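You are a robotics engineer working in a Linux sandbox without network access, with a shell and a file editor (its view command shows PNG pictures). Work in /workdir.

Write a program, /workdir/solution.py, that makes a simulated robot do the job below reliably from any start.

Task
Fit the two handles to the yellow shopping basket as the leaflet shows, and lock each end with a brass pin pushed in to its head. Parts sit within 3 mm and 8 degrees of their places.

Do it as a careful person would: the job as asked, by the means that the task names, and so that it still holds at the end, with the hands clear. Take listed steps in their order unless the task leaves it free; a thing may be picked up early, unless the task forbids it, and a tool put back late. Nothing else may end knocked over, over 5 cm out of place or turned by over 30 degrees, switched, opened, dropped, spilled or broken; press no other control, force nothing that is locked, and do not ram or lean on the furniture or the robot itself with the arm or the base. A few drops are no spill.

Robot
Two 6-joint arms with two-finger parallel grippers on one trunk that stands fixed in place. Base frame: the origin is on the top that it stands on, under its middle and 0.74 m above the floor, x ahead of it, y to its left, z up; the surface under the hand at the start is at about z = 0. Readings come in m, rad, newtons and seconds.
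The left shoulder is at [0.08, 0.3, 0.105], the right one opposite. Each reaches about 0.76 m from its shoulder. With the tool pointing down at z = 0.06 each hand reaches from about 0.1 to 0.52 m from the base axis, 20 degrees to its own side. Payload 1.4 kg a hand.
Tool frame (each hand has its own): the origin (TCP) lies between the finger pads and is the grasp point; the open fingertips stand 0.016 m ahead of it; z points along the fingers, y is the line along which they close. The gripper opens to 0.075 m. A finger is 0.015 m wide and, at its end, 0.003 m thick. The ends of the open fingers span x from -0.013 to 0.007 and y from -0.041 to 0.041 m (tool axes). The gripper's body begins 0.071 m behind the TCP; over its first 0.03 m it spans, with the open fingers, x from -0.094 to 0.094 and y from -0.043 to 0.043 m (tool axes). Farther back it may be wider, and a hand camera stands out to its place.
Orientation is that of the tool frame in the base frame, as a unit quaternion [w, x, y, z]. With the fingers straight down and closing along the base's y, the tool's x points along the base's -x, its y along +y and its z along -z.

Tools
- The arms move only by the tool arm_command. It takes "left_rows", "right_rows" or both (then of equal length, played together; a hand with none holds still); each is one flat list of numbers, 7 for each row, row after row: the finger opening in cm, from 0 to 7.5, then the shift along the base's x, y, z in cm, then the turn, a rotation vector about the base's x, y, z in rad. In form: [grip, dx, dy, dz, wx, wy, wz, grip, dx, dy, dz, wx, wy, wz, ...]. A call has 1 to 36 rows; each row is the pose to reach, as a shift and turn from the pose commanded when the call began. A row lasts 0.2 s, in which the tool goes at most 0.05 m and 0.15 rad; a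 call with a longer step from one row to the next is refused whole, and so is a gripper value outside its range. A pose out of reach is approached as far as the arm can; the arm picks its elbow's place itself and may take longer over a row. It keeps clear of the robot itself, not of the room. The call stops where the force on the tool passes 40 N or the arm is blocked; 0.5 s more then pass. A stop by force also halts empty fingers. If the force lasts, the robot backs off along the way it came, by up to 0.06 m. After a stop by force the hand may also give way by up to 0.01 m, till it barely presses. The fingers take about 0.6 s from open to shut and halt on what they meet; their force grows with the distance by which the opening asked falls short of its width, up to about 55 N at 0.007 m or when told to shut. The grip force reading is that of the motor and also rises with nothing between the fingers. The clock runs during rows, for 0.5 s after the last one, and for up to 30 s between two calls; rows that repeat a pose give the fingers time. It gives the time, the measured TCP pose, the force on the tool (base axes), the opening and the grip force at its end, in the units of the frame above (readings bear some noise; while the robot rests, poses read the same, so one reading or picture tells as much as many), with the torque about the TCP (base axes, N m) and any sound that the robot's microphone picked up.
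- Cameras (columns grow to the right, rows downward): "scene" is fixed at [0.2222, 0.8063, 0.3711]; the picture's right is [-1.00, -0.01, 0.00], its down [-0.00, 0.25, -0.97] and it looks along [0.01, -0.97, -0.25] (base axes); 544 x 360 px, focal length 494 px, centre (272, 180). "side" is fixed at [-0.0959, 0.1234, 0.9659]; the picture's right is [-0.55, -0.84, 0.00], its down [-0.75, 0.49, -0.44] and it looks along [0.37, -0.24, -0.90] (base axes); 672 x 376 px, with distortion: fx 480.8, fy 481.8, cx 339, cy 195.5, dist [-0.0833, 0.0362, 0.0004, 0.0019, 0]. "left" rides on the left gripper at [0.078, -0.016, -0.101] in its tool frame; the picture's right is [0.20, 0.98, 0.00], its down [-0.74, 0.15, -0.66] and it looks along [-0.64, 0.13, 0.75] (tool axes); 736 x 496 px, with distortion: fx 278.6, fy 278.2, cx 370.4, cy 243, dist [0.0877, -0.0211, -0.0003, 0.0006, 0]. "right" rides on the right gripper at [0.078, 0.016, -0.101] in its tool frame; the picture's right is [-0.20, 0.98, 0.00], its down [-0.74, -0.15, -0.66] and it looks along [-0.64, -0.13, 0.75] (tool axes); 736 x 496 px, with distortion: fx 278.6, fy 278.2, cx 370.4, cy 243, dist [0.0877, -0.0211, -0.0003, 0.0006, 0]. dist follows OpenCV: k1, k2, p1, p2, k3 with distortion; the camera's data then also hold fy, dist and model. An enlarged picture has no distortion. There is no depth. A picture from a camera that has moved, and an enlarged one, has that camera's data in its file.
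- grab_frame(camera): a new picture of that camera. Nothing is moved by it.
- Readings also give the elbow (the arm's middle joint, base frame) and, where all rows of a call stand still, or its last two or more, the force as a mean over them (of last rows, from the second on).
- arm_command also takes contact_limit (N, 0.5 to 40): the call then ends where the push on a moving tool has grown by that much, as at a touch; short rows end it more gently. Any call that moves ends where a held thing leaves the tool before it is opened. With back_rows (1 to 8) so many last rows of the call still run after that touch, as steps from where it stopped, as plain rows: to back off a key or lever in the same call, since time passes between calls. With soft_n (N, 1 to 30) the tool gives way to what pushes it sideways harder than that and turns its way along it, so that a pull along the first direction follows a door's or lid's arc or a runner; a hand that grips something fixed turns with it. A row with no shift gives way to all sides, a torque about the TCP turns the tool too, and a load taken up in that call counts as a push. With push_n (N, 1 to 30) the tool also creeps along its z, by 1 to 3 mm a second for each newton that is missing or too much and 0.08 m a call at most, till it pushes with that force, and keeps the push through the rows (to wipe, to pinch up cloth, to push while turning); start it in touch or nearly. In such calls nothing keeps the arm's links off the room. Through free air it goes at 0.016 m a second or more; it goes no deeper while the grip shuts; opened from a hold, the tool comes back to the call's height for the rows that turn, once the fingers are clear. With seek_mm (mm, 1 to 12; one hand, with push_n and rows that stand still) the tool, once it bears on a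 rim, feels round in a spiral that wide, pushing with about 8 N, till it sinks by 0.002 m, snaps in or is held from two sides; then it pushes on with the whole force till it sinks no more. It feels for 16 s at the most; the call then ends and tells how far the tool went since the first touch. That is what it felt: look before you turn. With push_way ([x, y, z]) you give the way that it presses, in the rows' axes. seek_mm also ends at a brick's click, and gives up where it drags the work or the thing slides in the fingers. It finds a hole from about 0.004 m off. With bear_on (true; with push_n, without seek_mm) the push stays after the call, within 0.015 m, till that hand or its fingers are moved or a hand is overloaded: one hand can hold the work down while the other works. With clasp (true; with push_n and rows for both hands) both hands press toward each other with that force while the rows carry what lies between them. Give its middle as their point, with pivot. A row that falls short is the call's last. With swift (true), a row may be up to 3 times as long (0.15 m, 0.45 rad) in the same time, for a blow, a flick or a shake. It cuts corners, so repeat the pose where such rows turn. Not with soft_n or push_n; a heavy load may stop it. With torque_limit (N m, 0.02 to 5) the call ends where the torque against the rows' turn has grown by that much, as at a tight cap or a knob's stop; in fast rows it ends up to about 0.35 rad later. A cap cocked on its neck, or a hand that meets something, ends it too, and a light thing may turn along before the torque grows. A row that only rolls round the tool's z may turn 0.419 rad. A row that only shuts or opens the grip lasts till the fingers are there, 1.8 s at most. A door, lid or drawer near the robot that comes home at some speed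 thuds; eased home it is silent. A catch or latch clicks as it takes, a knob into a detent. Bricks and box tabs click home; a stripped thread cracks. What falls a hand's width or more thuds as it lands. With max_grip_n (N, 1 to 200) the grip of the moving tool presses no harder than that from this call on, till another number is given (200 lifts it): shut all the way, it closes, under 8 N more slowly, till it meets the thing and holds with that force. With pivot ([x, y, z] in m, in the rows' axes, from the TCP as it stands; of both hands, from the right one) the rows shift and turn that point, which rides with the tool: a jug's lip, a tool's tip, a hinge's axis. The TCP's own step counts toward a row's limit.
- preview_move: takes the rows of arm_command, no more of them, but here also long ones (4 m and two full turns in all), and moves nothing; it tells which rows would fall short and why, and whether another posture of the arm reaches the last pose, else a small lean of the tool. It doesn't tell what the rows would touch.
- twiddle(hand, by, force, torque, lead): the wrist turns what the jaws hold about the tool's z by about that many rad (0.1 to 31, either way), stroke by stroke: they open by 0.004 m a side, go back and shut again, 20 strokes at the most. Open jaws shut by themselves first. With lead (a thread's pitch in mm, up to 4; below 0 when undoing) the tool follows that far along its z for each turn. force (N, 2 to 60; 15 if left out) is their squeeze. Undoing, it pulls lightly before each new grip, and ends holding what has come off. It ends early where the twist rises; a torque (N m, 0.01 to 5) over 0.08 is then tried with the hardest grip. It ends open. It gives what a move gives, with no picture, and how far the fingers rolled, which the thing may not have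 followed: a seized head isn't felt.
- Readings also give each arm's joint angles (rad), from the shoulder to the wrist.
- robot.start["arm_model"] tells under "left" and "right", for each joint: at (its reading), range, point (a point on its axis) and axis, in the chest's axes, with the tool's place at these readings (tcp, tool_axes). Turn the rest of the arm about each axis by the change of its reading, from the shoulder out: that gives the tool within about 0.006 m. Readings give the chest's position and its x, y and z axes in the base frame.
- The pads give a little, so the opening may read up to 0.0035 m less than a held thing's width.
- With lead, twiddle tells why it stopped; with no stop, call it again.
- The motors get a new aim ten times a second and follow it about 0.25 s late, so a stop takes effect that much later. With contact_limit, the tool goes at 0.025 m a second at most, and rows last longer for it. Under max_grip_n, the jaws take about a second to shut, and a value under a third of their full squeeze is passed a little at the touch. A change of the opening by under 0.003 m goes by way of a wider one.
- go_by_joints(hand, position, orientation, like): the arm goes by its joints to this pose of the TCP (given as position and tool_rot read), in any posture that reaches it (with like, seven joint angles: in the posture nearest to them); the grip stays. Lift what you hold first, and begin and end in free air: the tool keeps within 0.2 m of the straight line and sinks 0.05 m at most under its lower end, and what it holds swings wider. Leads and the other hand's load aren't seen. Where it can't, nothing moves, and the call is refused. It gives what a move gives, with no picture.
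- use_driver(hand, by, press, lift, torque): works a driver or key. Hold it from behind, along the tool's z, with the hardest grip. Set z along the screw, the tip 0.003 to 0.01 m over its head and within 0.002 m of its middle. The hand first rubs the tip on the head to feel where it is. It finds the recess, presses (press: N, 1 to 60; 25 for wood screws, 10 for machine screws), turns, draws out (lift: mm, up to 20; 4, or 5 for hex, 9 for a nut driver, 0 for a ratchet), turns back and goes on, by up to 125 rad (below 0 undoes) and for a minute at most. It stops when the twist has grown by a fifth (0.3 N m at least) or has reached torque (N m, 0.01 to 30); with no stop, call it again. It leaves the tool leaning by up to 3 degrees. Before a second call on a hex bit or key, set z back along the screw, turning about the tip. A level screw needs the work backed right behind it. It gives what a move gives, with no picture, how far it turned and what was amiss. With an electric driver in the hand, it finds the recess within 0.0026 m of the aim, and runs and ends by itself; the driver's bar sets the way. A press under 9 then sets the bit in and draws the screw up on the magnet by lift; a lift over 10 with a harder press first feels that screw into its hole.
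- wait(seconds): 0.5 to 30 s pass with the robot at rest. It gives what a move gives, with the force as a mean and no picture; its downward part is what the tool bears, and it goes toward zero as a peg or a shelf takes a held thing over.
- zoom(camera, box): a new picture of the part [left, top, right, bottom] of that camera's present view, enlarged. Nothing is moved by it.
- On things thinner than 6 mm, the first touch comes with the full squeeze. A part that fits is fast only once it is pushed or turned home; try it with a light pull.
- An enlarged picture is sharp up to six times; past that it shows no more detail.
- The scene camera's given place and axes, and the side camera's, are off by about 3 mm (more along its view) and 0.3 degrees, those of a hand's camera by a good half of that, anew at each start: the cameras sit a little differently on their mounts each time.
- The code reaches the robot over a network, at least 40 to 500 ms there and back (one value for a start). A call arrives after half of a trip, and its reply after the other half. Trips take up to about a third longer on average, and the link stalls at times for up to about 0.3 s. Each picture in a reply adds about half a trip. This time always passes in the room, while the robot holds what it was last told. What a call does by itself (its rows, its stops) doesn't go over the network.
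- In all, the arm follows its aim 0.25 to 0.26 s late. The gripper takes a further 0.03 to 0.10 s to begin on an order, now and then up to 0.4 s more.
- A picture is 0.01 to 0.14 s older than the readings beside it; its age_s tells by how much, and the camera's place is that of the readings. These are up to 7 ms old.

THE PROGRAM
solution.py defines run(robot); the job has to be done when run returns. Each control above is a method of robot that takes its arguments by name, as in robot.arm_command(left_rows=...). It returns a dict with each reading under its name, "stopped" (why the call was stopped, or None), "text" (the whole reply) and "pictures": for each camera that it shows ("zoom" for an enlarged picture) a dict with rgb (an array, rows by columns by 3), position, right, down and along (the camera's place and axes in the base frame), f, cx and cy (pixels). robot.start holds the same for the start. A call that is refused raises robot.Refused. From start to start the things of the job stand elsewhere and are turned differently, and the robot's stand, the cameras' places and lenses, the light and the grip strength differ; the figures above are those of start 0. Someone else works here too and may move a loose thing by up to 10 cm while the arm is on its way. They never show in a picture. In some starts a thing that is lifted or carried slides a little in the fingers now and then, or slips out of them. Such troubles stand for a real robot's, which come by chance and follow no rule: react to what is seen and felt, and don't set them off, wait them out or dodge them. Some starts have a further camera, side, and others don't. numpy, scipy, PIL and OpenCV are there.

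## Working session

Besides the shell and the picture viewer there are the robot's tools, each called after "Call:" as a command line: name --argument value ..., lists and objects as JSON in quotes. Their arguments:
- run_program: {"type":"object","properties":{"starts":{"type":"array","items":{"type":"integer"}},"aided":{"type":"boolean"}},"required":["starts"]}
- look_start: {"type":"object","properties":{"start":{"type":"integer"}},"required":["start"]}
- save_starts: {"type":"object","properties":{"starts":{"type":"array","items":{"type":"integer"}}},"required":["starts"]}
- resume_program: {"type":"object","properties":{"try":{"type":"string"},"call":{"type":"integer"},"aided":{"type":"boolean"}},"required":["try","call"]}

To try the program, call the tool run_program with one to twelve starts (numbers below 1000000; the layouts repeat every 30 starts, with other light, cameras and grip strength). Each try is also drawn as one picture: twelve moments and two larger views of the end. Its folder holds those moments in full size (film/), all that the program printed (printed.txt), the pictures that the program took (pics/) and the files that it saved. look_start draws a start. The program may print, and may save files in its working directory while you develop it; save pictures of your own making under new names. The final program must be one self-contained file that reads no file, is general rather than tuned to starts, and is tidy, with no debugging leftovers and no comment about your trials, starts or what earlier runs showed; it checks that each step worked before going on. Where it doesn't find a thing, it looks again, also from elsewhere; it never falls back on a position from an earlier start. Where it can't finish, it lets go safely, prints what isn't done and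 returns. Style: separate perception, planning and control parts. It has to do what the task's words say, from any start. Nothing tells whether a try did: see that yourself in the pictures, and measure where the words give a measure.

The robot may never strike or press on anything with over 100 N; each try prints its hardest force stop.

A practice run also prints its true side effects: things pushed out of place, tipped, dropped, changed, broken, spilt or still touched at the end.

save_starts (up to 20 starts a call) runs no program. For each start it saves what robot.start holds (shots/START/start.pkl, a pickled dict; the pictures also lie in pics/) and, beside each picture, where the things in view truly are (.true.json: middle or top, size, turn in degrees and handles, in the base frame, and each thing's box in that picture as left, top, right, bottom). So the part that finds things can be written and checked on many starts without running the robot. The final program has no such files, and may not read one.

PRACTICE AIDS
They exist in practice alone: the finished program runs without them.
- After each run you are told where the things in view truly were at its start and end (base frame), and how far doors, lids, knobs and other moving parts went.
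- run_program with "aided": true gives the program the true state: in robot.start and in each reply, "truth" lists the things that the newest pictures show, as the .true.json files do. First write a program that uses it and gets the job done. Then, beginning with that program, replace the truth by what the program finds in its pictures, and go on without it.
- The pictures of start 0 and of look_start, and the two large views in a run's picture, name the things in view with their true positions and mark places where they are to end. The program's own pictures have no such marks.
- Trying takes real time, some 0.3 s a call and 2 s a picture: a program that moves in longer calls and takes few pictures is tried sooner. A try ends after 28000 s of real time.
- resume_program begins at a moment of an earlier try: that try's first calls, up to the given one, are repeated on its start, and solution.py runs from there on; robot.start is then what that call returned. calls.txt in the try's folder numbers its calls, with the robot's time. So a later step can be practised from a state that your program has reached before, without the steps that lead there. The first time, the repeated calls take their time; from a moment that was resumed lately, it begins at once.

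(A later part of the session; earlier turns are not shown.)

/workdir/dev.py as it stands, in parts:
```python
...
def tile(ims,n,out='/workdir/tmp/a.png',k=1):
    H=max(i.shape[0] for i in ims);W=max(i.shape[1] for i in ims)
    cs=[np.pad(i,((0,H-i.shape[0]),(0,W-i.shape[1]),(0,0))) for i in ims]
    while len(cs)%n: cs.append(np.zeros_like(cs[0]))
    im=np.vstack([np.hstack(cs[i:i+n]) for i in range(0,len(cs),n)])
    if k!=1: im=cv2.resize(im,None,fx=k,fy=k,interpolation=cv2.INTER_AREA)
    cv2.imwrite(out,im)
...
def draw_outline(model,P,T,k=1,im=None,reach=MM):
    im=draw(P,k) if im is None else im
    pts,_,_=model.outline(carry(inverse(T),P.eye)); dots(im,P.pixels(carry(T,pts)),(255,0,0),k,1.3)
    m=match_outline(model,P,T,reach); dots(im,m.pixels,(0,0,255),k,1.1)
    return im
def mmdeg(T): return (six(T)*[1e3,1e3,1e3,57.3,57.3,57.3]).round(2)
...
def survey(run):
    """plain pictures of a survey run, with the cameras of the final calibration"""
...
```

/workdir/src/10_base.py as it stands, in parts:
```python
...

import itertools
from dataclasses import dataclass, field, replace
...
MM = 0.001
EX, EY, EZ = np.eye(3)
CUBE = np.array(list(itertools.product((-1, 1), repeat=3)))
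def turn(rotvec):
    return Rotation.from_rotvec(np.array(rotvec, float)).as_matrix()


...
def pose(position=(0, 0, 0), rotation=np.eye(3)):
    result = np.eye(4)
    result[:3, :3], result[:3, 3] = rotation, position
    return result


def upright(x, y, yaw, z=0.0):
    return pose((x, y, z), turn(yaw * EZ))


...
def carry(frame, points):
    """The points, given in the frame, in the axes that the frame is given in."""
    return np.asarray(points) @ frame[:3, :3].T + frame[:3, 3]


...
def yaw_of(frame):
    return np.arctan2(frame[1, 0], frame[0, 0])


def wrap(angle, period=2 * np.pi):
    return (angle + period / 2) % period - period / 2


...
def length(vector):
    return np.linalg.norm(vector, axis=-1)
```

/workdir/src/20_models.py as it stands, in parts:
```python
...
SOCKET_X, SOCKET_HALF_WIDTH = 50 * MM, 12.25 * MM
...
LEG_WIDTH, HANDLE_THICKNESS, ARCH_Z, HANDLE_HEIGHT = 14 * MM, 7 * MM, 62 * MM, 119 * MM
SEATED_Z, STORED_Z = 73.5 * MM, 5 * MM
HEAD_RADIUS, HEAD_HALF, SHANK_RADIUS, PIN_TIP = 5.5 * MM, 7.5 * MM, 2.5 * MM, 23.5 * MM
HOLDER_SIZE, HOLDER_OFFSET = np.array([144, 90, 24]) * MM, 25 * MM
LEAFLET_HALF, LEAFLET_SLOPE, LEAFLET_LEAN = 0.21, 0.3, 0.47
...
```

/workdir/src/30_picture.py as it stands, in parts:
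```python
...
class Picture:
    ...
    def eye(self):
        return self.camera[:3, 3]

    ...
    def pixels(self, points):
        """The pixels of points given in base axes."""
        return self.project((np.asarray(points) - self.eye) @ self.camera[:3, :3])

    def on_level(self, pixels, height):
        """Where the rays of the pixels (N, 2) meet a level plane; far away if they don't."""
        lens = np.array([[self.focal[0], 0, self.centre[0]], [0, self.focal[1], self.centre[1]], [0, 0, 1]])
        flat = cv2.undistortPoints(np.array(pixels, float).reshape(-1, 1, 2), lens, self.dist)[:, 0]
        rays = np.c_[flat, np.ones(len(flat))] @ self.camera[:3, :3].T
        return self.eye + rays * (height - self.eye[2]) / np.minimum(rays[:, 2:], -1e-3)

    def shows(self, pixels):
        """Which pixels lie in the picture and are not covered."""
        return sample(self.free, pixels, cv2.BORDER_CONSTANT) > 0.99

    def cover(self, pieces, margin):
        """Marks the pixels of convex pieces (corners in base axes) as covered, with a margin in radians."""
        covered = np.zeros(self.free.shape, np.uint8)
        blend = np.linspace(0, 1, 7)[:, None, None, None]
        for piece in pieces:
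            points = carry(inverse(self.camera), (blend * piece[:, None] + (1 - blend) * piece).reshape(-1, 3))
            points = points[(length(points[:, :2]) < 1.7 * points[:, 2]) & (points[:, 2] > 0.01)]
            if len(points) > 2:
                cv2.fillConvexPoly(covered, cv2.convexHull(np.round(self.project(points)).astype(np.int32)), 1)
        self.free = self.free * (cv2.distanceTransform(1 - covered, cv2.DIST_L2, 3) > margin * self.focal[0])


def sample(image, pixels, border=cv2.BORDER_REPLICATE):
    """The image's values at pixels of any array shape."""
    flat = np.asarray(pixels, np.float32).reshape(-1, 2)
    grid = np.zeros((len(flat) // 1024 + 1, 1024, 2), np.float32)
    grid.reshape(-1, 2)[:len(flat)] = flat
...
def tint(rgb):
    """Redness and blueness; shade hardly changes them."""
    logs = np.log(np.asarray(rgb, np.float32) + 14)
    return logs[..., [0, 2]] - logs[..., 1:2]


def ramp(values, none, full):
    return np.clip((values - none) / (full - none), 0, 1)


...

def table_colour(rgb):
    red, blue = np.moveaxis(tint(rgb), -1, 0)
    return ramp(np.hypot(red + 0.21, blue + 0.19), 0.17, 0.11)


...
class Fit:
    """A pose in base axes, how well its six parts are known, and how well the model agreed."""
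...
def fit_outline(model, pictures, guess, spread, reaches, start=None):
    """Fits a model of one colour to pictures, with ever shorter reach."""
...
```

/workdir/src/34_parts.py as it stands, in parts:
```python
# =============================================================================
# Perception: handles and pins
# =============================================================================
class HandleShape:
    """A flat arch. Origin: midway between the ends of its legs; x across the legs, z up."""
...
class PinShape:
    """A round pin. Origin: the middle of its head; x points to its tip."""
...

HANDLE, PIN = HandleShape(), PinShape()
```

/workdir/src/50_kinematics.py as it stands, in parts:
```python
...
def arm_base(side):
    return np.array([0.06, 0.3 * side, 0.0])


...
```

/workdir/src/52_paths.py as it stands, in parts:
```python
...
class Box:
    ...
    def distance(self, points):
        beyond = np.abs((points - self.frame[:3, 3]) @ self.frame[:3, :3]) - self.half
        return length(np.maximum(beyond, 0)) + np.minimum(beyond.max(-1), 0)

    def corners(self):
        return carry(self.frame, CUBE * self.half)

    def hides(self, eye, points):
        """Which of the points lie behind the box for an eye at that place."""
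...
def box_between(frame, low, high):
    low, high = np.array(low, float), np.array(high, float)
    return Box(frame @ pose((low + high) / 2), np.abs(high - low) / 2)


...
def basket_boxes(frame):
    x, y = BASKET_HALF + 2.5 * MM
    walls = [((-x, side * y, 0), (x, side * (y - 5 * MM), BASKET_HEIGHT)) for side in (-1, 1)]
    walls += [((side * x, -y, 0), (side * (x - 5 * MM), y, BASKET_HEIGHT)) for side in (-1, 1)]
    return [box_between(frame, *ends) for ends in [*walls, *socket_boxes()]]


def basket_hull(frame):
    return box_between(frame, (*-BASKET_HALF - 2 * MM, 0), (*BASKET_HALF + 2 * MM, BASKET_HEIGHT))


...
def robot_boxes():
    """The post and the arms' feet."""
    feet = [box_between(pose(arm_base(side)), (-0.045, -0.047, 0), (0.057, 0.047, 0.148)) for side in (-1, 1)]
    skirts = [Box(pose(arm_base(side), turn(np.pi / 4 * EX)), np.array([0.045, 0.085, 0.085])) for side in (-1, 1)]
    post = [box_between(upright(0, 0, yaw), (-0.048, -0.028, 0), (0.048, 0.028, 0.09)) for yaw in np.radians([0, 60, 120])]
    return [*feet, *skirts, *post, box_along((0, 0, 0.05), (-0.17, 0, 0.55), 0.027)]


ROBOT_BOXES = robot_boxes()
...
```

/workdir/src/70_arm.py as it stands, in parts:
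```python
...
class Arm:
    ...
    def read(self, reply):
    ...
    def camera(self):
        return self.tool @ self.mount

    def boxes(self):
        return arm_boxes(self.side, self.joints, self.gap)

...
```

View /workdir/tmp/a.png

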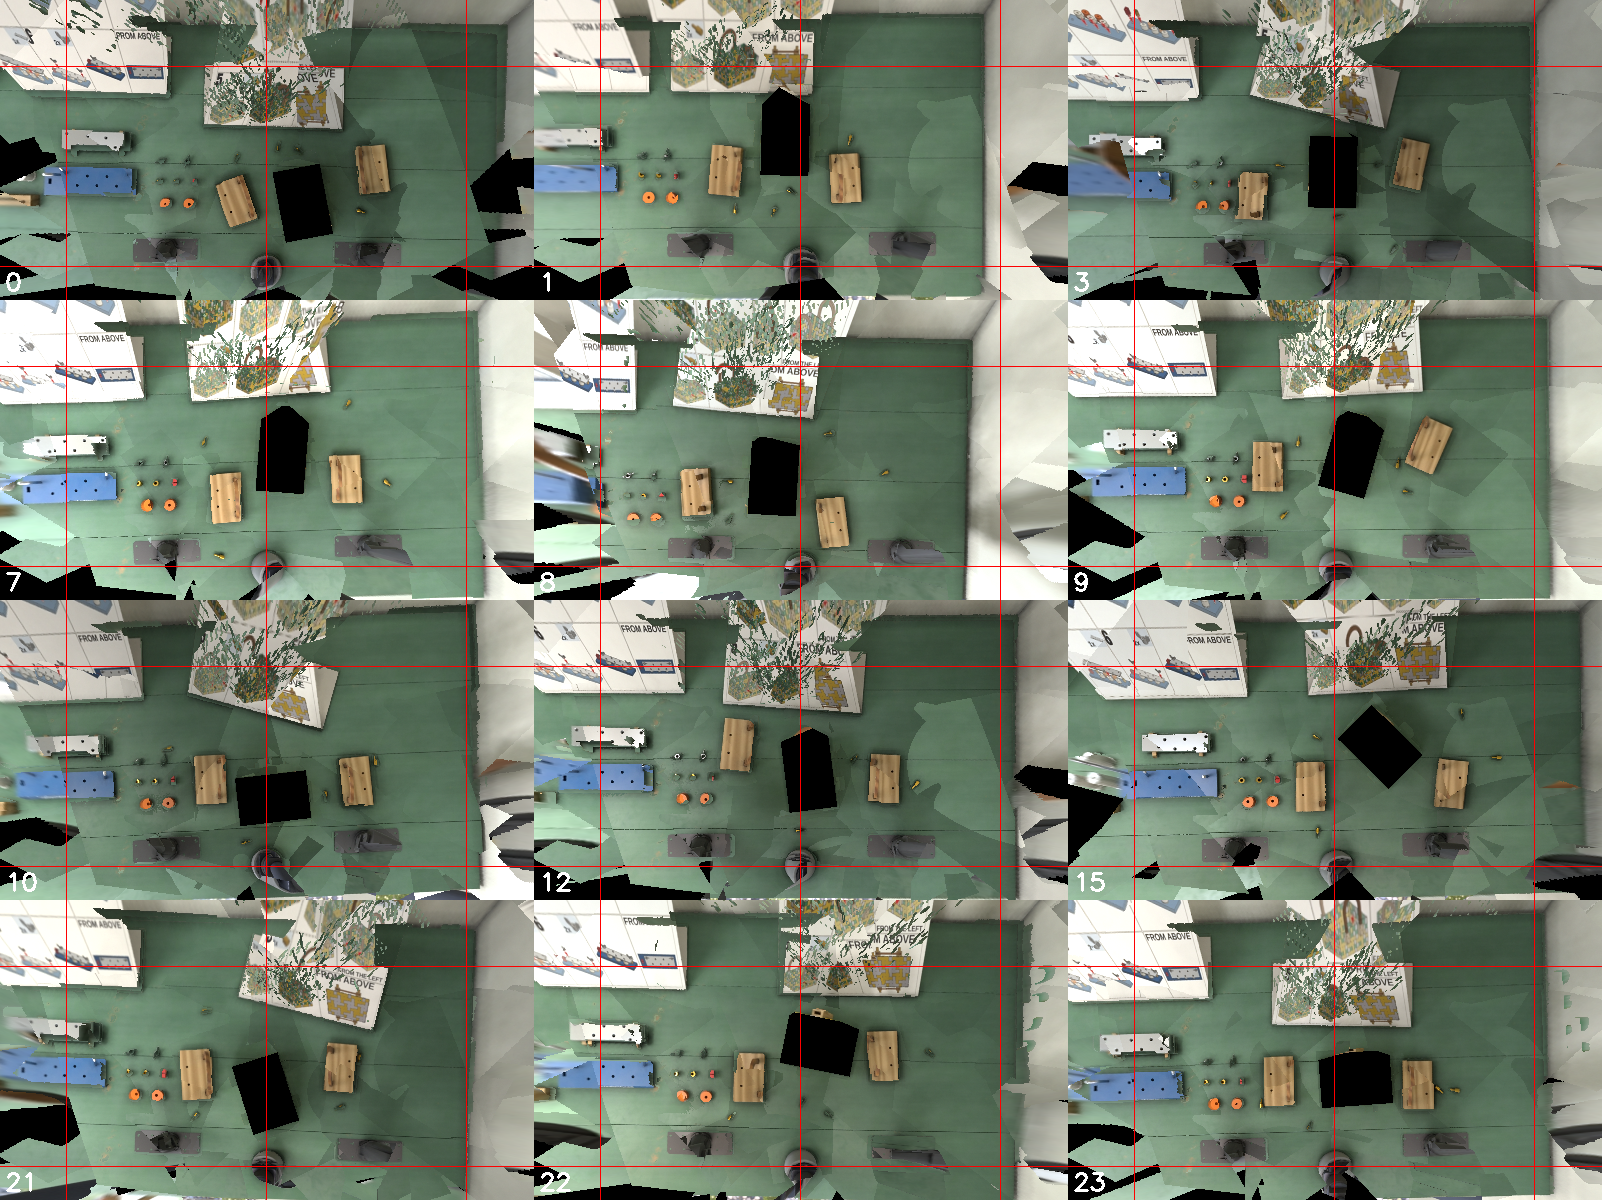

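```bash
cd /workdir && sed -n '/^def go/,$p' runs/011_start4/solution.py | head -70; echo ------; sed -n '/^def go/,$p' runs/018_start4/solution.py | head -70
```

```text
def goq(arm,space,q,margin=0.015):
    path=space.path(arm.joints,q,margin,RNG)
    if path is None: print('no path'); return False
    return arm.follow(arm.along_joints(path))
def ori(yaw,tilt=0,side=0): return turn([0,0,np.radians(yaw)])@turn([0,-np.radians(tilt),0])@turn([np.radians(side),0,0])@FINGERS_DOWN
def mmdeg(T): return (six(T)*[1e3,1e3,1e3,57.3,57.3,57.3]).round(1)
class Lab:
    def __init__(s,robot,saved=None):
        s.robot=robot; s.t=robot.truth; s.cal=Calibration()
        if saved:
            d=pickle.load(open(saved,'rb')); robot.start=dict(robot.start,pictures=d['pics']); s.t=d['t']
        s.arms={h:Arm(robot,h,s.cal) for h in SIDES}; s.skip=[]; s.more=[]; s.load={h:np.zeros((0,4)) for h in SIDES}; s.v={}
        s.pics={h:robot.start['pictures'][h] for h in SIDES}
        s.cal.basket_moved(tframe(things(s.t,'shopping basket')[0])); s.first=True
        if saved:
            s.cal.state,s.cal.covariance=d['cal']; s.first=False; s.skip=d['skip']; s.more=[Box(*b) for b in d['more']]; s.load=d['load']; s.v=d['v']
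            for h,a in s.arms.items(): a.given_mount,a.opening=d[h]
        robot.extra=lambda:{h:(a.tool,a.mount) for h,a in s.arms.items()}|{'basket':s.cal.basket}
    def save(s,name):
        print('checkpoint',name,'call',s.robot.n)
        pickle.dump(dict(pics=s.pics,t=s.t,cal=(s.cal.state,s.cal.covariance),skip=s.skip,more=[(b.frame,b.half) for b in s.more],load=s.load,v=s.v,**{h:(a.given_mount,a.opening) for h,a in s.arms.items()}),open(name+'.pkl','wb'))
    def space(s,h):
        o=s.arms['right' if h=='left' else 'left']
        return Space(SIDES[h],truth_boxes(s.t,s.skip)+s.more+arm_boxes(o.side,o.joints,o.gap),s.arms[h].gap,s.load[h])
    def go(s,h,T,margin=0.015):
        q=joints_for(SIDES[h],T); print('go',h,q.round(2),'room',s.space(h).room(q))
        assert goq(s.arms[h],s.space(h),q,margin)
    def park(s,h): s.go(h,pose((0.33,0.33*SIDES[h],0.27),ori(0,35)))
    def look(s,h,eye,target,roll=None):
        a=s.arms[h]; cams=camera_poses(np.array(eye),np.array(target))@pose((0,0,0),turn(-0.25*EX))
        q=joints_for(a.side,cams@inverse(a.mount)); ok=np.flatnonzero((joint_room(q)>0.12)&(s.space(h).room(q)>0.02))
        if not len(ok): print('no view',h,eye); return False
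        q=q[ok[np.abs(q[ok,5]-(a.joints[5] if roll is None else roll)).argmin()]]
        return goq(a,s.space(h),q)
    def see(s,h,learn=True):
        a=s.arms[h]; P=a.picture(); g=s.cal.basket
        f=fit_basket(P,g)
        if not is_basket(f):
            f=search_basket(P,np.concatenate([poses_about(P,g@upright(0,0,fl)) for fl in ((0,np.pi) if s.first else (0,))]),tries=6)
        if s.first and is_basket(f):
            s.cal.basket_moved(f.frame); s.first=False
        seen=inverse(P.camera)@f.frame
        ok=is_basket(f) and learn and s.cal.sight(a.side,a.angles,a.given_mount,seen,f.information)
        print('see',h,'like %.2f'%f.likeness,f.edges,ok,'chi %.1f'%getattr(s.cal,'surprise',0),mmdeg(a.camera@seen))
        if is_basket(f): P.camera=s.cal.basket@inverse(seen)
        return P,f
    def calibrate(s,h):
        b=s.cal.basket[:3,3]; k=SIDES[h]
        for d,roll in (((-.04,.10*k,.40),-1.5*k),((-.06,.17*k,.36),0),((0.0,.12*k,.38),1.5*k),((-.08,0,.36),1.2*k)):
            if s.look(h,b+d,b+(0,0,.05),roll): s.see(h)
def run(robot):
    robot=Tap(robot)
    try: go(robot)
    finally: robot.save()
def go(robot):
    L=Lab(robot,'/workdir/runs/010_start4/hover.pkl'); a=L.arms['left']; r=L.arms['right']
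    a.balance=r.balance=white_balance(L.pics['right']['rgb'])
    def flat(B): return B@upright(0,0,np.pi) if abs(wrap(yaw_of(B)))>2 else B
    inhand=L.v['inhand']@pose((-.005,0,0)); S=np.array([.005,.005,.005,.05,.05,.05])
    def measure():
        P,f=L.see('right'); g=a.tool@inhand
        Z=r.zoom(P,carry(g,[(-.06,0,-.02),(.06,0,-.02),(-.06,0,.08),(.06,0,.08),(0,0,.12)]))
        f=fit_outline(HANDLE,[P,Z],g,S,np.array([6,4,2.5,1.5,1])*MM); B=flat(L.cal.basket)
        print('   handle %.2f'%f.likeness,mmdeg(inverse(B)@f.frame),[(x['centre'],x['yaw'],x['tilt']) for x in robot.truth if 'basket' in x['name'] and x['centre'][1]>0],a.force)
        return f.frame,B
    for k in range(3):
        H,B=measure(); inhand=inverse(a.tool)@H
        T=B@pose((0,SLOT_Y,SOCKET_TOP+.005))@inverse(inhand)
        if k<2: a.line(T); a.settle(T,point=inhand[:3,3])
    L.v['inhand']=inhand; L.save('aligned')
------
def goq(arm,space,q,margin=0.015):
    path=space.path(arm.joints,q,margin,RNG)
    if path is None: print('no path'); return False
    return arm.follow(arm.along_joints(path))
def ori(yaw,tilt=0,side=0): return turn([0,0,np.radians(yaw)])@turn([0,-np.radians(tilt),0])@turn([np.radians(side),0,0])@FINGERS_DOWN
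def mmdeg(T): return (six(T)*[1e3,1e3,1e3,57.3,57.3,57.3]).round(1)
class Lab:
    def __init__(s,robot,saved=None):
        s.robot=robot; s.t=robot.truth; s.cal=Calibration()
        if saved:
            d=pickle.load(open(saved,'rb')); robot.start=dict(robot.start,pictures=d['pics']); s.t=d['t']
        s.arms={h:Arm(robot,h,s.cal) for h in SIDES}; s.skip=[]; s.more=[]; s.load={h:np.zeros((0,4)) for h in SIDES}; s.v={}
        s.pics={h:robot.start['pictures'][h] for h in SIDES}
        s.cal.basket_moved(tframe(things(s.t,'shopping basket')[0])); s.first=True
        if saved:
            s.cal.state,s.cal.covariance=d['cal']; s.first=False; s.skip=d['skip']; s.more=[Box(*b) for b in d['more']]; s.load=d['load']; s.v=d['v']
            for h,a in s.arms.items(): a.given_mount,a.opening=d[h]
        robot.extra=lambda:{h:(a.tool,a.mount) for h,a in s.arms.items()}|{'basket':s.cal.basket}
    def save(s,name):
        print('checkpoint',name,'call',s.robot.n)
        pickle.dump(dict(pics=s.pics,t=s.t,cal=(s.cal.state,s.cal.covariance),skip=s.skip,more=[(b.frame,b.half) for b in s.more],load=s.load,v=s.v,**{h:(a.given_mount,a.opening) for h,a in s.arms.items()}),open(name+'.pkl','wb'))
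    def space(s,h):
        o=s.arms['right' if h=='left' else 'left']
        return Space(SIDES[h],truth_boxes(s.t,s.skip)+s.more+arm_boxes(o.side,o.joints,o.gap),s.arms[h].gap,s.load[h],s.cal.state[s.cal._of(SIDES[h])][:6])
    def go(s,h,T,margin=0.015):
        q=joints_for(SIDES[h],T); print('go',h,q.round(2),'room',s.space(h).room(q))
        assert goq(s.arms[h],s.space(h),q,margin)
    def park(s,h): s.go(h,pose((0.33,0.33*SIDES[h],0.27),ori(0,35)))
    def look(s,h,eye,target,roll=None):
        a=s.arms[h]; cams=camera_poses(np.array(eye),np.array(target))@pose((0,0,0),turn(-0.25*EX))
        q=joints_for(a.side,cams@inverse(a.mount)); ok=np.flatnonzero((joint_room(q)>0.12)&(s.space(h).room(q)>0.02))
        if not len(ok): print('no view',h,eye); return False
        q=q[ok[np.abs(q[ok,5]-(a.joints[5] if roll is None else roll)).argmin()]]
        return goq(a,s.space(h),q)
    def see(s,h,learn=True):
        a=s.arms[h]; P=a.picture(); g=s.cal.basket
        f=fit_basket(P,g)
        if not is_basket(f):
            f=search_basket(P,np.concatenate([poses_about(P,g@upright(0,0,fl)) for fl in ((0,np.pi) if s.first else (0,))]),tries=6)
        if s.first and is_basket(f):
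            s.cal.basket_moved(f.frame); s.first=False
        seen=inverse(P.camera)@f.frame
        ok=is_basket(f) and learn and s.cal.sight(a.side,a.angles,a.given_mount,seen,f.information)
        print('see',h,'like %.2f'%f.likeness,f.edges,ok,'chi %.1f'%getattr(s.cal,'surprise',0),mmdeg(a.camera@seen))
        if is_basket(f): P.camera=s.cal.basket@inverse(seen)
        return P,f
    def calibrate(s,h):
        b=s.cal.basket[:3,3]; k=SIDES[h]
        for d,roll in (((-.04,.10*k,.40),-1.5*k),((-.06,.17*k,.36),0),((0.0,.12*k,.38),1.5*k),((-.08,0,.36),1.2*k)):
            if s.look(h,b+d,b+(0,0,.05),roll): s.see(h)
import threading,os,time as _time,sys,traceback
LIMIT=600
def run(robot):
    robot=Tap(robot); t0=_time.time(); me=threading.get_ident()
    def bark():
        print('WATCHDOG'); print(''.join(traceback.format_stack(sys._current_frames()[me]))); sys.stdout.flush()
        try: robot.save()
        finally: os._exit(3)
    dog=threading.Timer(LIMIT,bark); dog.daemon=True; dog.start()
    try: go(robot)
    finally: dog.cancel(); robot.save(); print('real %.0f s'%(_time.time()-t0),'cpu %.0f'%_time.process_time(),'calls',robot.n,'sim',robot.last['time'],'began',_time.strftime('%H:%M:%S',_time.gmtime(t0)))
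LIMIT=500
def go(robot):
    L=Lab(robot,'/workdir/runs/011_start4/in.pkl'); a=L.arms['left']; r=L.arms['right']
    a.balance=white_balance(L.pics['left']['rgb']); r.balance=white_balance(L.pics['right']['rgb'])
    def flat(B): return B@upright(0,0,np.pi) if abs(wrap(yaw_of(B)))>2 else B
    def pins(): return [(x['centre'],x['yaw'],x['tilt']) for x in robot.truth if (x['name']=='brass pin' and x['centre'][2]>.03) or x['name']=='shopping basket' or (x['name']=='basket handle' and x['centre'][2]>.1)]
    L.load['left']=np.zeros((0,4)); L.more+=handle_boxes(upright(.29,.1405,0,SEATED_Z))
    L.park('right')
    x=min(things(L.t,'brass pin'),key=lambda x:x['centre'][0]); L.skip.append(x); F=pinframe(x)
```

```bash
cd /workdir && cat > t.py <<'E'
from dev import *
import matplotlib; matplotlib.use('Agg'); import matplotlib.pyplot as plt
E
python3 t.py 2>&1 | tail -1
cat > t.py <<'E'
from dev import *
from collections import defaultdict
D=defaultdict(list)
for s in(0,1,3,7,8,9,10,12,15,21,22,23):
    P,Z,B,T=survey(f'runs/019_start{s}')
    for x in T:
        if x['name'] not in('brass pin','handle holder','brass spacer'): continue
        for p in P:
            if p.note!='sweep': continue
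            c=np.array(x['centre']); c[2]*=2 if x['name']=='handle holder' else 1
            uv=p.pixels(c)
            if not p.shows(uv+np.array([[-15,-15],[15,15],[15,-15],[-15,15]])).all() or basket_hull(B).hides(p.eye,c): continue
            w=cv2.getRectSubPix(p.rgb,(30,30),tuple(map(float,uv))); t=tint(w).reshape(-1,2)
            k=(t[:,0]>-.05); 
            if k.sum()>20: D[x['name']].append(np.r_[np.percentile(t[k,0],[10,50,90]),np.percentile(t[k,1],[5,25,50,90]),np.median(w.reshape(-1,3)[k,1])])
for k,v in D.items(): print(k,len(v)); print(np.percentile(v,[2,10,50,90,98],axis=0).round(2))
E
python3 t.py
```

```text
ModuleNotFoundError: No module named 'matplotlib'
brass pin 151
[[ -0.02   0.09   0.17  -1.1   -0.93  -0.77  -0.47  47.92]
 [ -0.01   0.11   0.19  -1.02  -0.89  -0.73  -0.44  62.23]
 [  0.     0.15   0.21  -0.94  -0.77  -0.63  -0.4   79.7 ]
 [  0.03   0.19   0.24  -0.8   -0.65  -0.52  -0.3   96.63]
 [  0.15   0.21   0.29  -0.57  -0.36  -0.32  -0.26 106.32]]
handle holder 70
[[  0.15   0.16   0.18  -0.46  -0.4   -0.38  -0.34  75.  ]
 [  0.15   0.17   0.19  -0.42  -0.39  -0.36  -0.33  81.95]
 [  0.17   0.18   0.21  -0.38  -0.36  -0.34  -0.31 103.67]
 [  0.18   0.2    0.3   -0.35  -0.33  -0.31  -0.29 126.23]
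 [  0.18   0.21   0.32  -0.32  -0.3   -0.29  -0.28 140.56]]
brass spacer 73
[[ -0.04  -0.02   0.14  -1.41  -1.02  -0.8   -0.58  49.79]
 [ -0.03   0.03   0.16  -1.29  -0.92  -0.78  -0.52  64.53]
 [ -0.     0.13   0.29  -1.09  -0.79  -0.66  -0.43  97.81]
 [  0.02   0.18   0.37  -0.85  -0.61  -0.46  -0.2  130.24]
 [  0.04   0.2    0.55  -0.77  -0.43  -0.24  -0.1  145.99]]
```

```bash
cd /workdir && python3 - <<'E'
import re
p='src/30_picture.py'; s=open(p).read()
s=s.replace('''def table_colour(rgb):''','''def deep_brass_colour(rgb):
    red, blue = np.moveaxis(tint(rgb), -1, 0)
    return ramp(blue, -0.48, -0.56) * ramp(np.abs(red - 0.15), 0.22, 0.17)


def wood_colour(rgb):
    red, blue = np.moveaxis(tint(rgb), -1, 0)
    return ramp(red, 0.02, 0.1) * ramp(red, 0.48, 0.4) * ramp(np.abs(blue + 0.36), 0.22, 0.15)


def table_colour(rgb):''')
s=s.replace('''    def shows(self, pixels):
        """Which pixels lie in the picture and are not covered."""
        return sample(self.free, pixels, cv2.BORDER_CONSTANT) > 0.99
''','''    def shows(self, pixels):
        """Which pixels lie in the picture and are not covered."""
        return sample(self.free, pixels, cv2.BORDER_CONSTANT) > 0.99

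    def sees(self, points, hiding=()):
        """Which points show in the picture and lie behind none of the boxes."""
        seen = self.shows(self.pixels(points))
        for box in hiding:
            seen[seen] = ~box.hides(self.eye, points[seen])
        return seen

    def colours(self, points):
        return sample(self.rgb, self.pixels(points))

    def without(self, boxes, margin=0.01):
        """The same picture with the boxes covered."""
        rest = copy.copy(self)
        rest.cover([box.corners() for box in boxes], margin)
        return rest
''')
open(p,'w').write(s)
p='src/10_base.py'; s=open(p).read()
s=s.replace('import itertools','import copy\nimport itertools'); open(p,'w').write(s)
p='src/34_parts.py'; s=open(p).read()
s=s.replace('''HANDLE, PIN = HandleShape(), PinShape()''','''class HolderShape:
    """The wooden block in which a handle stands. Origin: under its middle."""

    colour = staticmethod(wood_colour)

    @staticmethod
    def outline(eye):
        """Points, tangents and outward directions of the outline that an eye at that place sees."""
        edges = []
        for axis, side in itertools.product((0, 1), (-1, 1)):
            out, run = side * (EX, EY)[axis], (EY, EX)[axis]
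            faces_eye = eye @ out > HOLDER_SIZE[axis] / 2
            edges += [(out * HOLDER_SIZE / 2 + share * run * HOLDER_SIZE + (not faces_eye) * HOLDER_SIZE[2] * EZ, run, out)
                      for share in np.linspace(-0.45, 0.45, 19)]
        return map(np.array, zip(*edges))


HANDLE, PIN, HOLDER = HandleShape(), PinShape(), HolderShape()''').replace('# Perception: handles and pins','# Perception: the shapes of handles, pins and holders')
open(p,'w').write(s)
p='src/52_paths.py'; s=open(p).read()
s=s.replace('''    return [*feet, *skirts, *post,''','''    plates = [Box(pose(arm_base(side)), np.array([0.037, 0.101, 0.006])) for side in (-1, 1)]
    return [*feet, *skirts, *plates, *post,''')
open(p,'w').write(s)
E
cat > src/36_table.py <<'E'


# =============================================================================
# Perception: what stands on the table
# =============================================================================

CELL = 4 * MM
ON_TABLE = np.array([0.02, 0.02, 0.003, 0.01, 0.01, 0.2])


def table_grid(step, height=0.0):
    xs, ys = np.meshgrid(np.arange(-0.02, 0.66, step), np.arange(-0.76, 0.64, step), indexing="ij")
    return np.stack([xs, ys, np.full(xs.shape, height)], -1)


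def in_work_area(points):
    x, y = points[..., 0], points[..., 1]
    return (x > 0.02) & (x < 0.56) & (np.hypot(x - 0.06, np.abs(y) - 0.22) < 0.5) & (np.abs(y) < 0.55)


def votes(pictures, points, colour, hiding=()):
    """For each point: how many pictures show it, and how many of them in that colour."""
    seen, agreeing = np.zeros((2, *points.shape[:-1]), np.float32)
    for picture in pictures:
        shown = picture.sees(points, hiding)
        seen += shown
        agreeing[shown] += colour(picture.colours(points[shown]))
    return seen, agreeing


def best_matches(evidence, pattern, reach, yaws, count):
    """The places, and their scores up to 1, where a map of the table agrees best with a pattern that may be turned."""
    steps = CELL * np.arange(-int(reach / CELL), int(reach / CELL) + 1)
    around = np.stack([*np.meshgrid(steps, steps, indexing="ij"), np.zeros((len(steps), len(steps)))], -1)
    scores = []
    for yaw in yaws:
        weights = pattern(*np.moveaxis(around @ turn(yaw * EZ), -1, 0)[:2]).astype(np.float32)
        weights /= np.where(weights > 0, 2 * (weights > 0).sum(), 2 * (weights < 0).sum())
        scores.append(cv2.filter2D(evidence.astype(np.float32), -1, weights, borderType=cv2.BORDER_CONSTANT))
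    cells = table_grid(CELL)
    best, choice = np.max(scores, 0) * in_work_area(cells), np.argmax(scores, 0)
    for _ in range(count):
        index = np.unravel_index(best.argmax(), best.shape)
        yield upright(*cells[index][:2], yaws[choice[index]]), best[index]
        best = best * (length(cells - cells[index]) > reach)


def holder_pattern(x, y):
    beyond = np.maximum(np.abs(x) - HOLDER_SIZE[0] / 2, np.abs(y) - HOLDER_SIZE[1] / 2)
    return 1.0 * ((beyond < 0) & (beyond > -0.02)) - ((beyond > 0) & (beyond < 0.02))


def leaflet_pattern(x, y):
    inside = (x > 0) & (np.abs(y) < LEAFLET_HALF)
    return 1.0 * (inside & (x < 0.024)) - (~inside & (np.abs(x) < 0.024) & (np.abs(y) < LEAFLET_HALF + 0.04))


def find_holders(pictures):
    seen, wood = votes(pictures, table_grid(CELL, HOLDER_SIZE[2]), wood_colour)
    evidence = (2 * wood - seen) / (seen + 0.3)
    return [fit_holder(pictures, frame).frame
            for frame, score in best_matches(evidence, holder_pattern, 0.11, np.radians(np.arange(-90, 90, 4)), 2) if score > 0.3]


def fit_holder(pictures, guess):
    fit = fit_outline(HOLDER, pictures, guess, ON_TABLE, MM * np.array([10, 6, 4, 2.5]))
    return replace(fit, frame=upright(*fit.frame[:2, 3], yaw_of(fit.frame)))


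def stored(holder):
    """The two places in a holder where its handle may stand."""
    return [holder @ pose((0, side * HOLDER_OFFSET, STORED_Z)) for side in (-1, 1)]


def find_handle(pictures, holder):
    """The handle that stands in the holder, or None."""
    angles = np.linspace(0, np.pi, 25)
    arch = np.c_[SOCKET_X * np.cos(angles), 0 * angles, ARCH_Z + SOCKET_X * np.sin(angles)]
    counts = [np.sum(votes(pictures, carry(place, arch), handle_colour), 1) for place in stored(holder)]
    shares = [agreeing / (seen + 10) for seen, agreeing in counts]
    return stored(holder)[int(np.argmax(shares))] if max(shares) > 0.2 else None


class Ground:
    """What the pictures tell of each cell of the table top: bare, taken by something, or neither."""

    def __init__(self, pictures, hiding):
        self.pictures, self.cells = pictures, table_grid(CELL)
        seen, table = votes(pictures, self.cells, table_colour, hiding)
        self.bare = (table > 0.5) & (table > 0.25 * seen)
        self.taken = (seen > 0) & ~self.bare

    def leaflet(self):
        evidence = (1.0 * self.taken - self.bare) * (np.abs(self.cells[..., 1]) < 0.42)
        return next(best_matches(evidence, leaflet_pattern, 0.26, np.radians(np.arange(-24, 25, 2)), 1))[0]

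    def right_end(self):
        """How far the table is seen to reach to the right."""
        rows = (self.cells[:, 0, 0] > 0.15) & (self.cells[:, 0, 0] < 0.5)
        return self.cells[0, np.argmax(self.bare[rows].mean(0) > 0.5), 1]

    def clutter(self, known):
        """Boxes around whatever stands on the table apart from the known boxes."""
        taken = self.taken & (self.cells[..., 0] > 0.03) & (self.cells[..., 0] < 0.6)
        for box in known:
            taken[taken] = box.distance(self.cells[taken]) > 0.012
        taken = cv2.morphologyEx(taken.astype(np.uint8), cv2.MORPH_OPEN, np.ones((2, 2), np.uint8), borderValue=0)
        count, labels = cv2.connectedComponents(taken)
        patches = [self.cells[labels == label] for label in range(1, count)]
        return [self._box_on(patch) for patch in patches if len(patch) > 5]

    def _box_on(self, patch):
        """A box on the cells, as high as no picture shows the table through it."""
        levels = np.arange(0.01, 0.3, 0.004)
        columns = patch[::len(patch) // 150 + 1, None] + levels[:, None] * EZ
        empty = votes(self.pictures, columns, table_colour)[1] > 0.5
        empty[:, -1] = True
        (x, y), size, degrees = cv2.minAreaRect(patch[:, :2].astype(np.float32))
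        height = np.percentile(levels[empty.argmax(1)], 95)
        return Box(upright(x, y, np.radians(degrees), height / 2), np.r_[np.add(size, CELL), height] / 2)


def brass_spots(picture):
    """Places on the table that show a whole patch of brass colour of about a pin's size."""
    brass = ((deep_brass_colour(picture.rgb) > 0.5) & (picture.free > 0)).astype(np.uint8)
    _, _, stats, middles = cv2.connectedComponentsWithStats(cv2.morphologyEx(brass, cv2.MORPH_CLOSE, np.ones((5, 5))))
    places = picture.on_level(middles, HEAD_RADIUS)
    areas = stats[:, cv2.CC_STAT_AREA] * ((places - picture.eye) @ picture.camera[:3, 2] / picture.focal[0]) ** 2
    places = places[(areas > 25 * MM ** 2) & (areas < 700 * MM ** 2) & in_work_area(places)]
    ring = np.array([(np.cos(angle), np.sin(angle), 0) for angle in np.arange(0, 6.28, 0.2)])
    return [place for place in places if picture.sees(place + 0.014 * ring).all()
            and table_colour(picture.colours(place + 0.03 * ring)).mean() > 0.2]


def fit_pin(picture, place):
    """The best fit of a lying pin to the brass patch that an enlarged picture shows nearest to the place."""
    brass = ((deep_brass_colour(cv2.GaussianBlur(picture.rgb, (0, 0), 1.5)) > 0.5) & (picture.free > 0)).astype(np.uint8)
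    scale = picture.focal[0] / length(place - picture.eye)
    count, labels, stats, middles = cv2.connectedComponentsWithStats(cv2.dilate(brass, np.ones((int(3 * MM * scale) | 1,) * 2)))
    misses = np.where(stats[:, cv2.CC_STAT_AREA] > (8 * MM * scale) ** 2, length(middles - picture.pixels(place)), np.inf)[1:]
    if count < 2 or misses.min() > 0.025 * scale:
        return Fit(np.eye(4))
    patch = picture.on_level(np.argwhere((labels == misses.argmin() + 1) & (brass > 0))[:, ::-1], HEAD_RADIUS)
    middle = patch.mean(0)
    along = np.linalg.svd(patch - middle, full_matrices=False)[2][0]
    guesses = [upright(*middle[:2], np.arctan2(along[1], along[0]) + yaw, HEAD_RADIUS) @ pose(-3 * MM * EX)
               for yaw in (0, np.pi, 0.5, -0.5, np.pi + 0.5, np.pi - 0.5)]
    spread = np.array([0.01, 0.01, 0.002, 0.001, 0.01, 0.5])
    fit = max((fit_outline(PIN, [picture], guess, spread, MM * np.array([6, 4, 3, 2, 1, 0.6])) for guess in guesses),
              key=lambda fit: fit.edges)
    return replace(fit, frame=upright(*fit.frame[:2, 3], yaw_of(fit.frame), HEAD_RADIUS))
E
cat > t.py <<'E'
from dev import *
import time
ims=[]
for s in(0,1,3,7,8,9,10,12,15,21,22,23):
    P,Z,B,T=survey(f'runs/019_start{s}'); t0=time.time()
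    bx=[box_between(B,(-.107,-.09,0),(.107,.09,.11))]
    P=[p.without([basket_hull(B),*basket_boxes(B)[4:]]) for p in P]
    H=find_holders(P); hs=[find_handle(P,h) for h in H]; t1=time.time()
    known=[basket_hull(B),*map(holder_box,H),*ROBOT_BOXES]
    G=Ground(P,known[1:3]); lf=G.leaflet(); wall=G.right_end()
    lb=box_between(lf,(0,-.23,0),(.3,.23,.1)); wb=box_between(np.eye(4),(-1,-1,0),(1,wall,1))
    cl=G.clutter(known+[lb,wb]); t2=time.time()
    print(s,'t %.1f %.1f'%(t1-t0,t2-t1),'wall %.3f'%wall,'leaf',mmdeg(lf)[[0,1,5]],'handles',[None if h is None else mmdeg(h)[[0,1,5]].round(0).tolist() for h in hs],[(x['centre'][:2],x['yaw']+90) for x in T if x['name']=='basket handle'])
    im=np.zeros((*G.bare.shape,3),np.uint8); im[G.bare]=(60,110,60); im[G.taken]=(200,200,200); im=cv2.resize(im[::-1,::-1],None,fx=1.5,fy=1.5,interpolation=cv2.INTER_NEAREST)
    px=lambda p:(np.c_[(.636-p[:,1])/CELL*1.5+.25,(.656-p[:,0])/CELL*1.5+.25]*16).astype(np.int32)
    def rect(b,col): cv2.polylines(im,[px(b.corners()[[0,2,6,4]])],True,col,1,cv2.LINE_AA,4)
    for b in known[:3]+[lb]: rect(b,(0,200,255))
    for h in hs:
        if h is not None: rect(Box(h,np.array([.057,.003,.01])),(0,0,255))
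    for b in cl: rect(b,(0,0,255)); cv2.putText(im,'%d'%(b.half[2]*2000),tuple((px(b.frame[None,:3,3])[0]//16+(3,-3)).tolist()),0,.35,(255,255,0))
    for p in P:
        for q in brass_spots(p): cv2.circle(im,tuple(px(q[None])[0].tolist()),16*5,(255,0,255),1,cv2.LINE_AA,4)
    cv2.putText(im,str(s),(5,250),0,.8,(255,255,255),2); ims.append(im)
tile(ims,3)
E
time python3 t.py
```

```text
0 t 2.0 1.0 wall -0.684 leaf [416. -20.  -2.] handles [[203.0, 70.0, 19.0], [289.0, -290.0, 6.0]] [([0.216, 0.07], 21.0), ([0.309, -0.286], 7.0)]
1 t 2.1 1.0 wall -0.544 leaf [524. 176.   0.] handles [[285.0, 201.0, -5.0], [264.0, -109.0, 3.0]] [([0.275, 0.198], -5.0), ([0.254, -0.106], 3.0)]
3 t 2.1 0.9 wall -0.588 leaf [464.  48. -14.] handles [[310.0, -200.0, -13.0], [213.0, 218.0, 0.0]] [([0.223, 0.222], -3.0), ([0.325, -0.198], -13.0)]
7 t 1.6 0.7 wall -0.636 leaf [512.  20.   4.] handles [[263.0, -211.0, 2.0], [211.0, 100.0, 5.0]] [([0.216, 0.095], 3.0), ([0.26, -0.215], 0.0)]
8 t 1.4 0.7 wall -0.492 leaf [460. 168.  -6.] handles [[133.0, -68.0, 6.0], [226.0, 288.0, 5.0]] [([0.226, 0.291], 5.0), ([0.14, -0.067], 8.0)]
9 t 1.4 0.7 wall -0.640 leaf [516. -56.   4.] handles [[372.0, -256.0, -24.0], [299.0, 178.0, -1.0]] [([0.3, 0.175], -1.0), ([0.368, -0.256], -24.0)]
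10 t 1.3 0.8 wall -0.624 leaf [468.  40. -16.] handles [[261.0, 146.0, 2.0], [252.0, -238.0, 6.0]] [([0.26, 0.135], 0.0), ([0.236, -0.25], 3.0)]
12 t 1.3 0.7 wall -0.640 leaf [476.  24.  -4.] handles [[266.0, -225.0, -3.0], [358.0, 166.0, -6.0]] [([0.353, 0.168], -6.0), ([0.263, -0.223], -3.0)]
15 t 1.3 0.7 wall -0.736 leaf [ 528. -132.    4.] handles [[252.0, -322.0, -5.0], [240.0, 50.0, 0.0]] [([0.239, 0.047], -1.0), ([0.241, -0.324], -7.0)]
21 t 1.2 0.7 wall -0.616 leaf [ 460. -116.  -14.] handles [[276.0, 187.0, 3.0], [299.0, -195.0, -5.0]] [([0.267, 0.2], 5.0), ([0.304, -0.181], -3.0)]
22 t 1.3 0.7 wall -0.644 leaf [ 512. -144.   -2.] handles [[329.0, -220.0, 2.0], [268.0, 133.0, -1.0]] [([0.26, 0.135], 0.0), ([0.329, -0.216], 3.0)]
23 t 1.4 0.8 wall -0.636 leaf [420. -20.   0.] handles [[245.0, -220.0, 1.0], [256.0, 142.0, 2.0]] [([0.26, 0.135], 0.0), ([0.239, -0.228], -1.0)]
real	0m52.109s
user	0m51.489s
sys	0m0.988s
```

View /workdir/tmp/a.png

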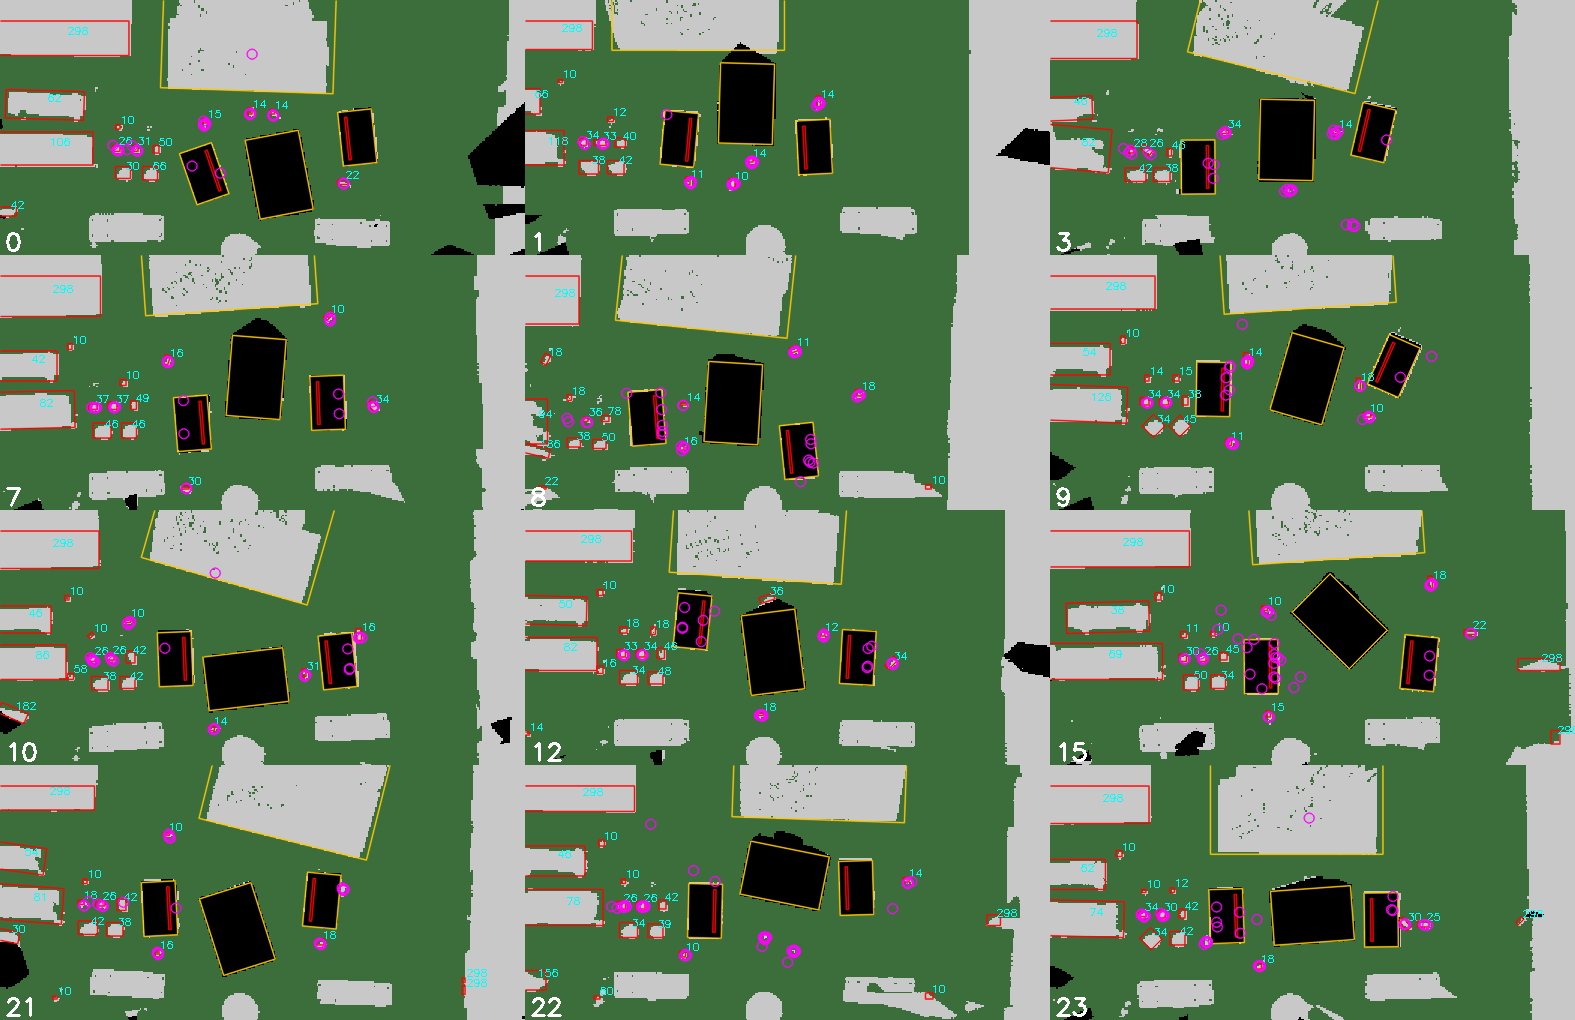

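```bash
cd /workdir && cat > t.py <<'E'
from dev import *
import time
ims=[];rows=[]
for s in(0,1,3,7,8,9,10,12,15,21,22,23):
    P,Z,B,T=survey(f'runs/019_start{s}'); t0=time.time()
    for z in Z:
        for x in T:
            if x['name'] not in('brass pin','brass spacer'): continue
            c=np.array(x['centre']); uv=z.pixels(c)
            if not(150<uv[0]<z.width-150 and 80<uv[1]<z.height-80) or not z.sees(c+.008*CUBE).all(): continue
            t0=time.time(); f=fit_pin(z,c*(1,1,0)+(0,0,.0055)); 
            d=np.degrees(wrap(yaw_of(f.frame)-np.radians(x['yaw']+90)))
            rows.append((x['name'][6:9],s,round(f.likeness,2),f.edges,round(d),round(time.time()-t0,1)))
            if f.edges:
                im=draw_outline(PIN,z,f.frame,reach=.0006); im=cv2.getRectSubPix(im,(220,220),tuple(map(float,z.pixels(f.frame[:3,3])))); cv2.putText(im,'%s %d %.2f'%(x['name'][6:9],s,f.likeness),(3,18),0,.6,(255,255,255),2); ims.append((f.likeness,im))
print([r[1:5] for r in rows if r[0]=='pin']); print([r[1:4] for r in rows if r[0]!='pin'],max(r[5] for r in rows))
ims.sort(key=lambda a:a[0]); tile([i for _,i in ims],10,k=.75)
E
time python3 t.py
```

```text
[(0, 0.0, 0, 127), (0, 0.0, 0, 16), (0, 0.0, 0, 127), (0, 0.76, 78, -1), (0, 0.0, 0, 107), (1, 0.85, 87, 1), (1, 0.69, 82, 0), (1, 0.78, 81, 1), (1, 0.69, 71, 0), (3, 0.86, 88, 0), (3, 0.87, 89, 0), (3, 0.84, 86, 0), (3, 0.0, 0, -144), (7, 0.86, 89, 1), (7, 0.83, 85, 2), (7, 0.63, 64, 2), (7, 0.77, 79, 2), (8, 0.0, 0, 29), (8, 0.76, 78, -1), (8, 0.78, 81, -2), (8, 0.87, 89, -1), (8, 0.86, 89, -1), (9, 0.83, 86, 0), (9, 0.85, 88, 0), (9, 0.78, 80, 1), (10, 0.75, 92, 2), (10, 0.0, 0, -179), (12, 0.32, 33, -129), (12, 0.87, 85, 0), (12, 0.85, 87, -1), (15, 0.75, 76, 2), (15, 0.76, 78, 1), (15, 0.83, 85, 1), (21, 0.78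, 80, -2), (21, 0.86, 88, -3), (21, 0.62, 64, -2), (22, 0.81, 65, -1), (22, 0.81, 83, -1), (22, 0.81, 83, -1), (23, 0.79, 84, 2), (23, 0.83, 85, 2), (23, 0.83, 85, 2), (23, 0.83, 85, 2), (23, 0.84, 87, 2)]
[(0, 0.33, 33), (1, 0.34, 35), (1, 0.34, 35), (3, 0.28, 29), (7, 0.26, 27), (7, 0.29, 30), (8, 0.16, 19), (8, 0.21, 22), (9, 0.37, 33), (9, 0.25, 31), (9, 0.41, 38), (9, 0.23, 26), (10, 0.22, 22), (10, 0.21, 21), (12, 0.19, 19), (12, 0.2, 21), (15, 0.27, 29), (21, 0.33, 34), (21, 0.35, 36), (21, 0.36, 37), (22, 0.19, 20), (22, 0.2, 22), (23, 0.35, 35), (23, 0.35, 36), (23, 0.37, 38)] 1.4
real	1m18.977s
user	1m18.633s
sys	0m0.628s
```

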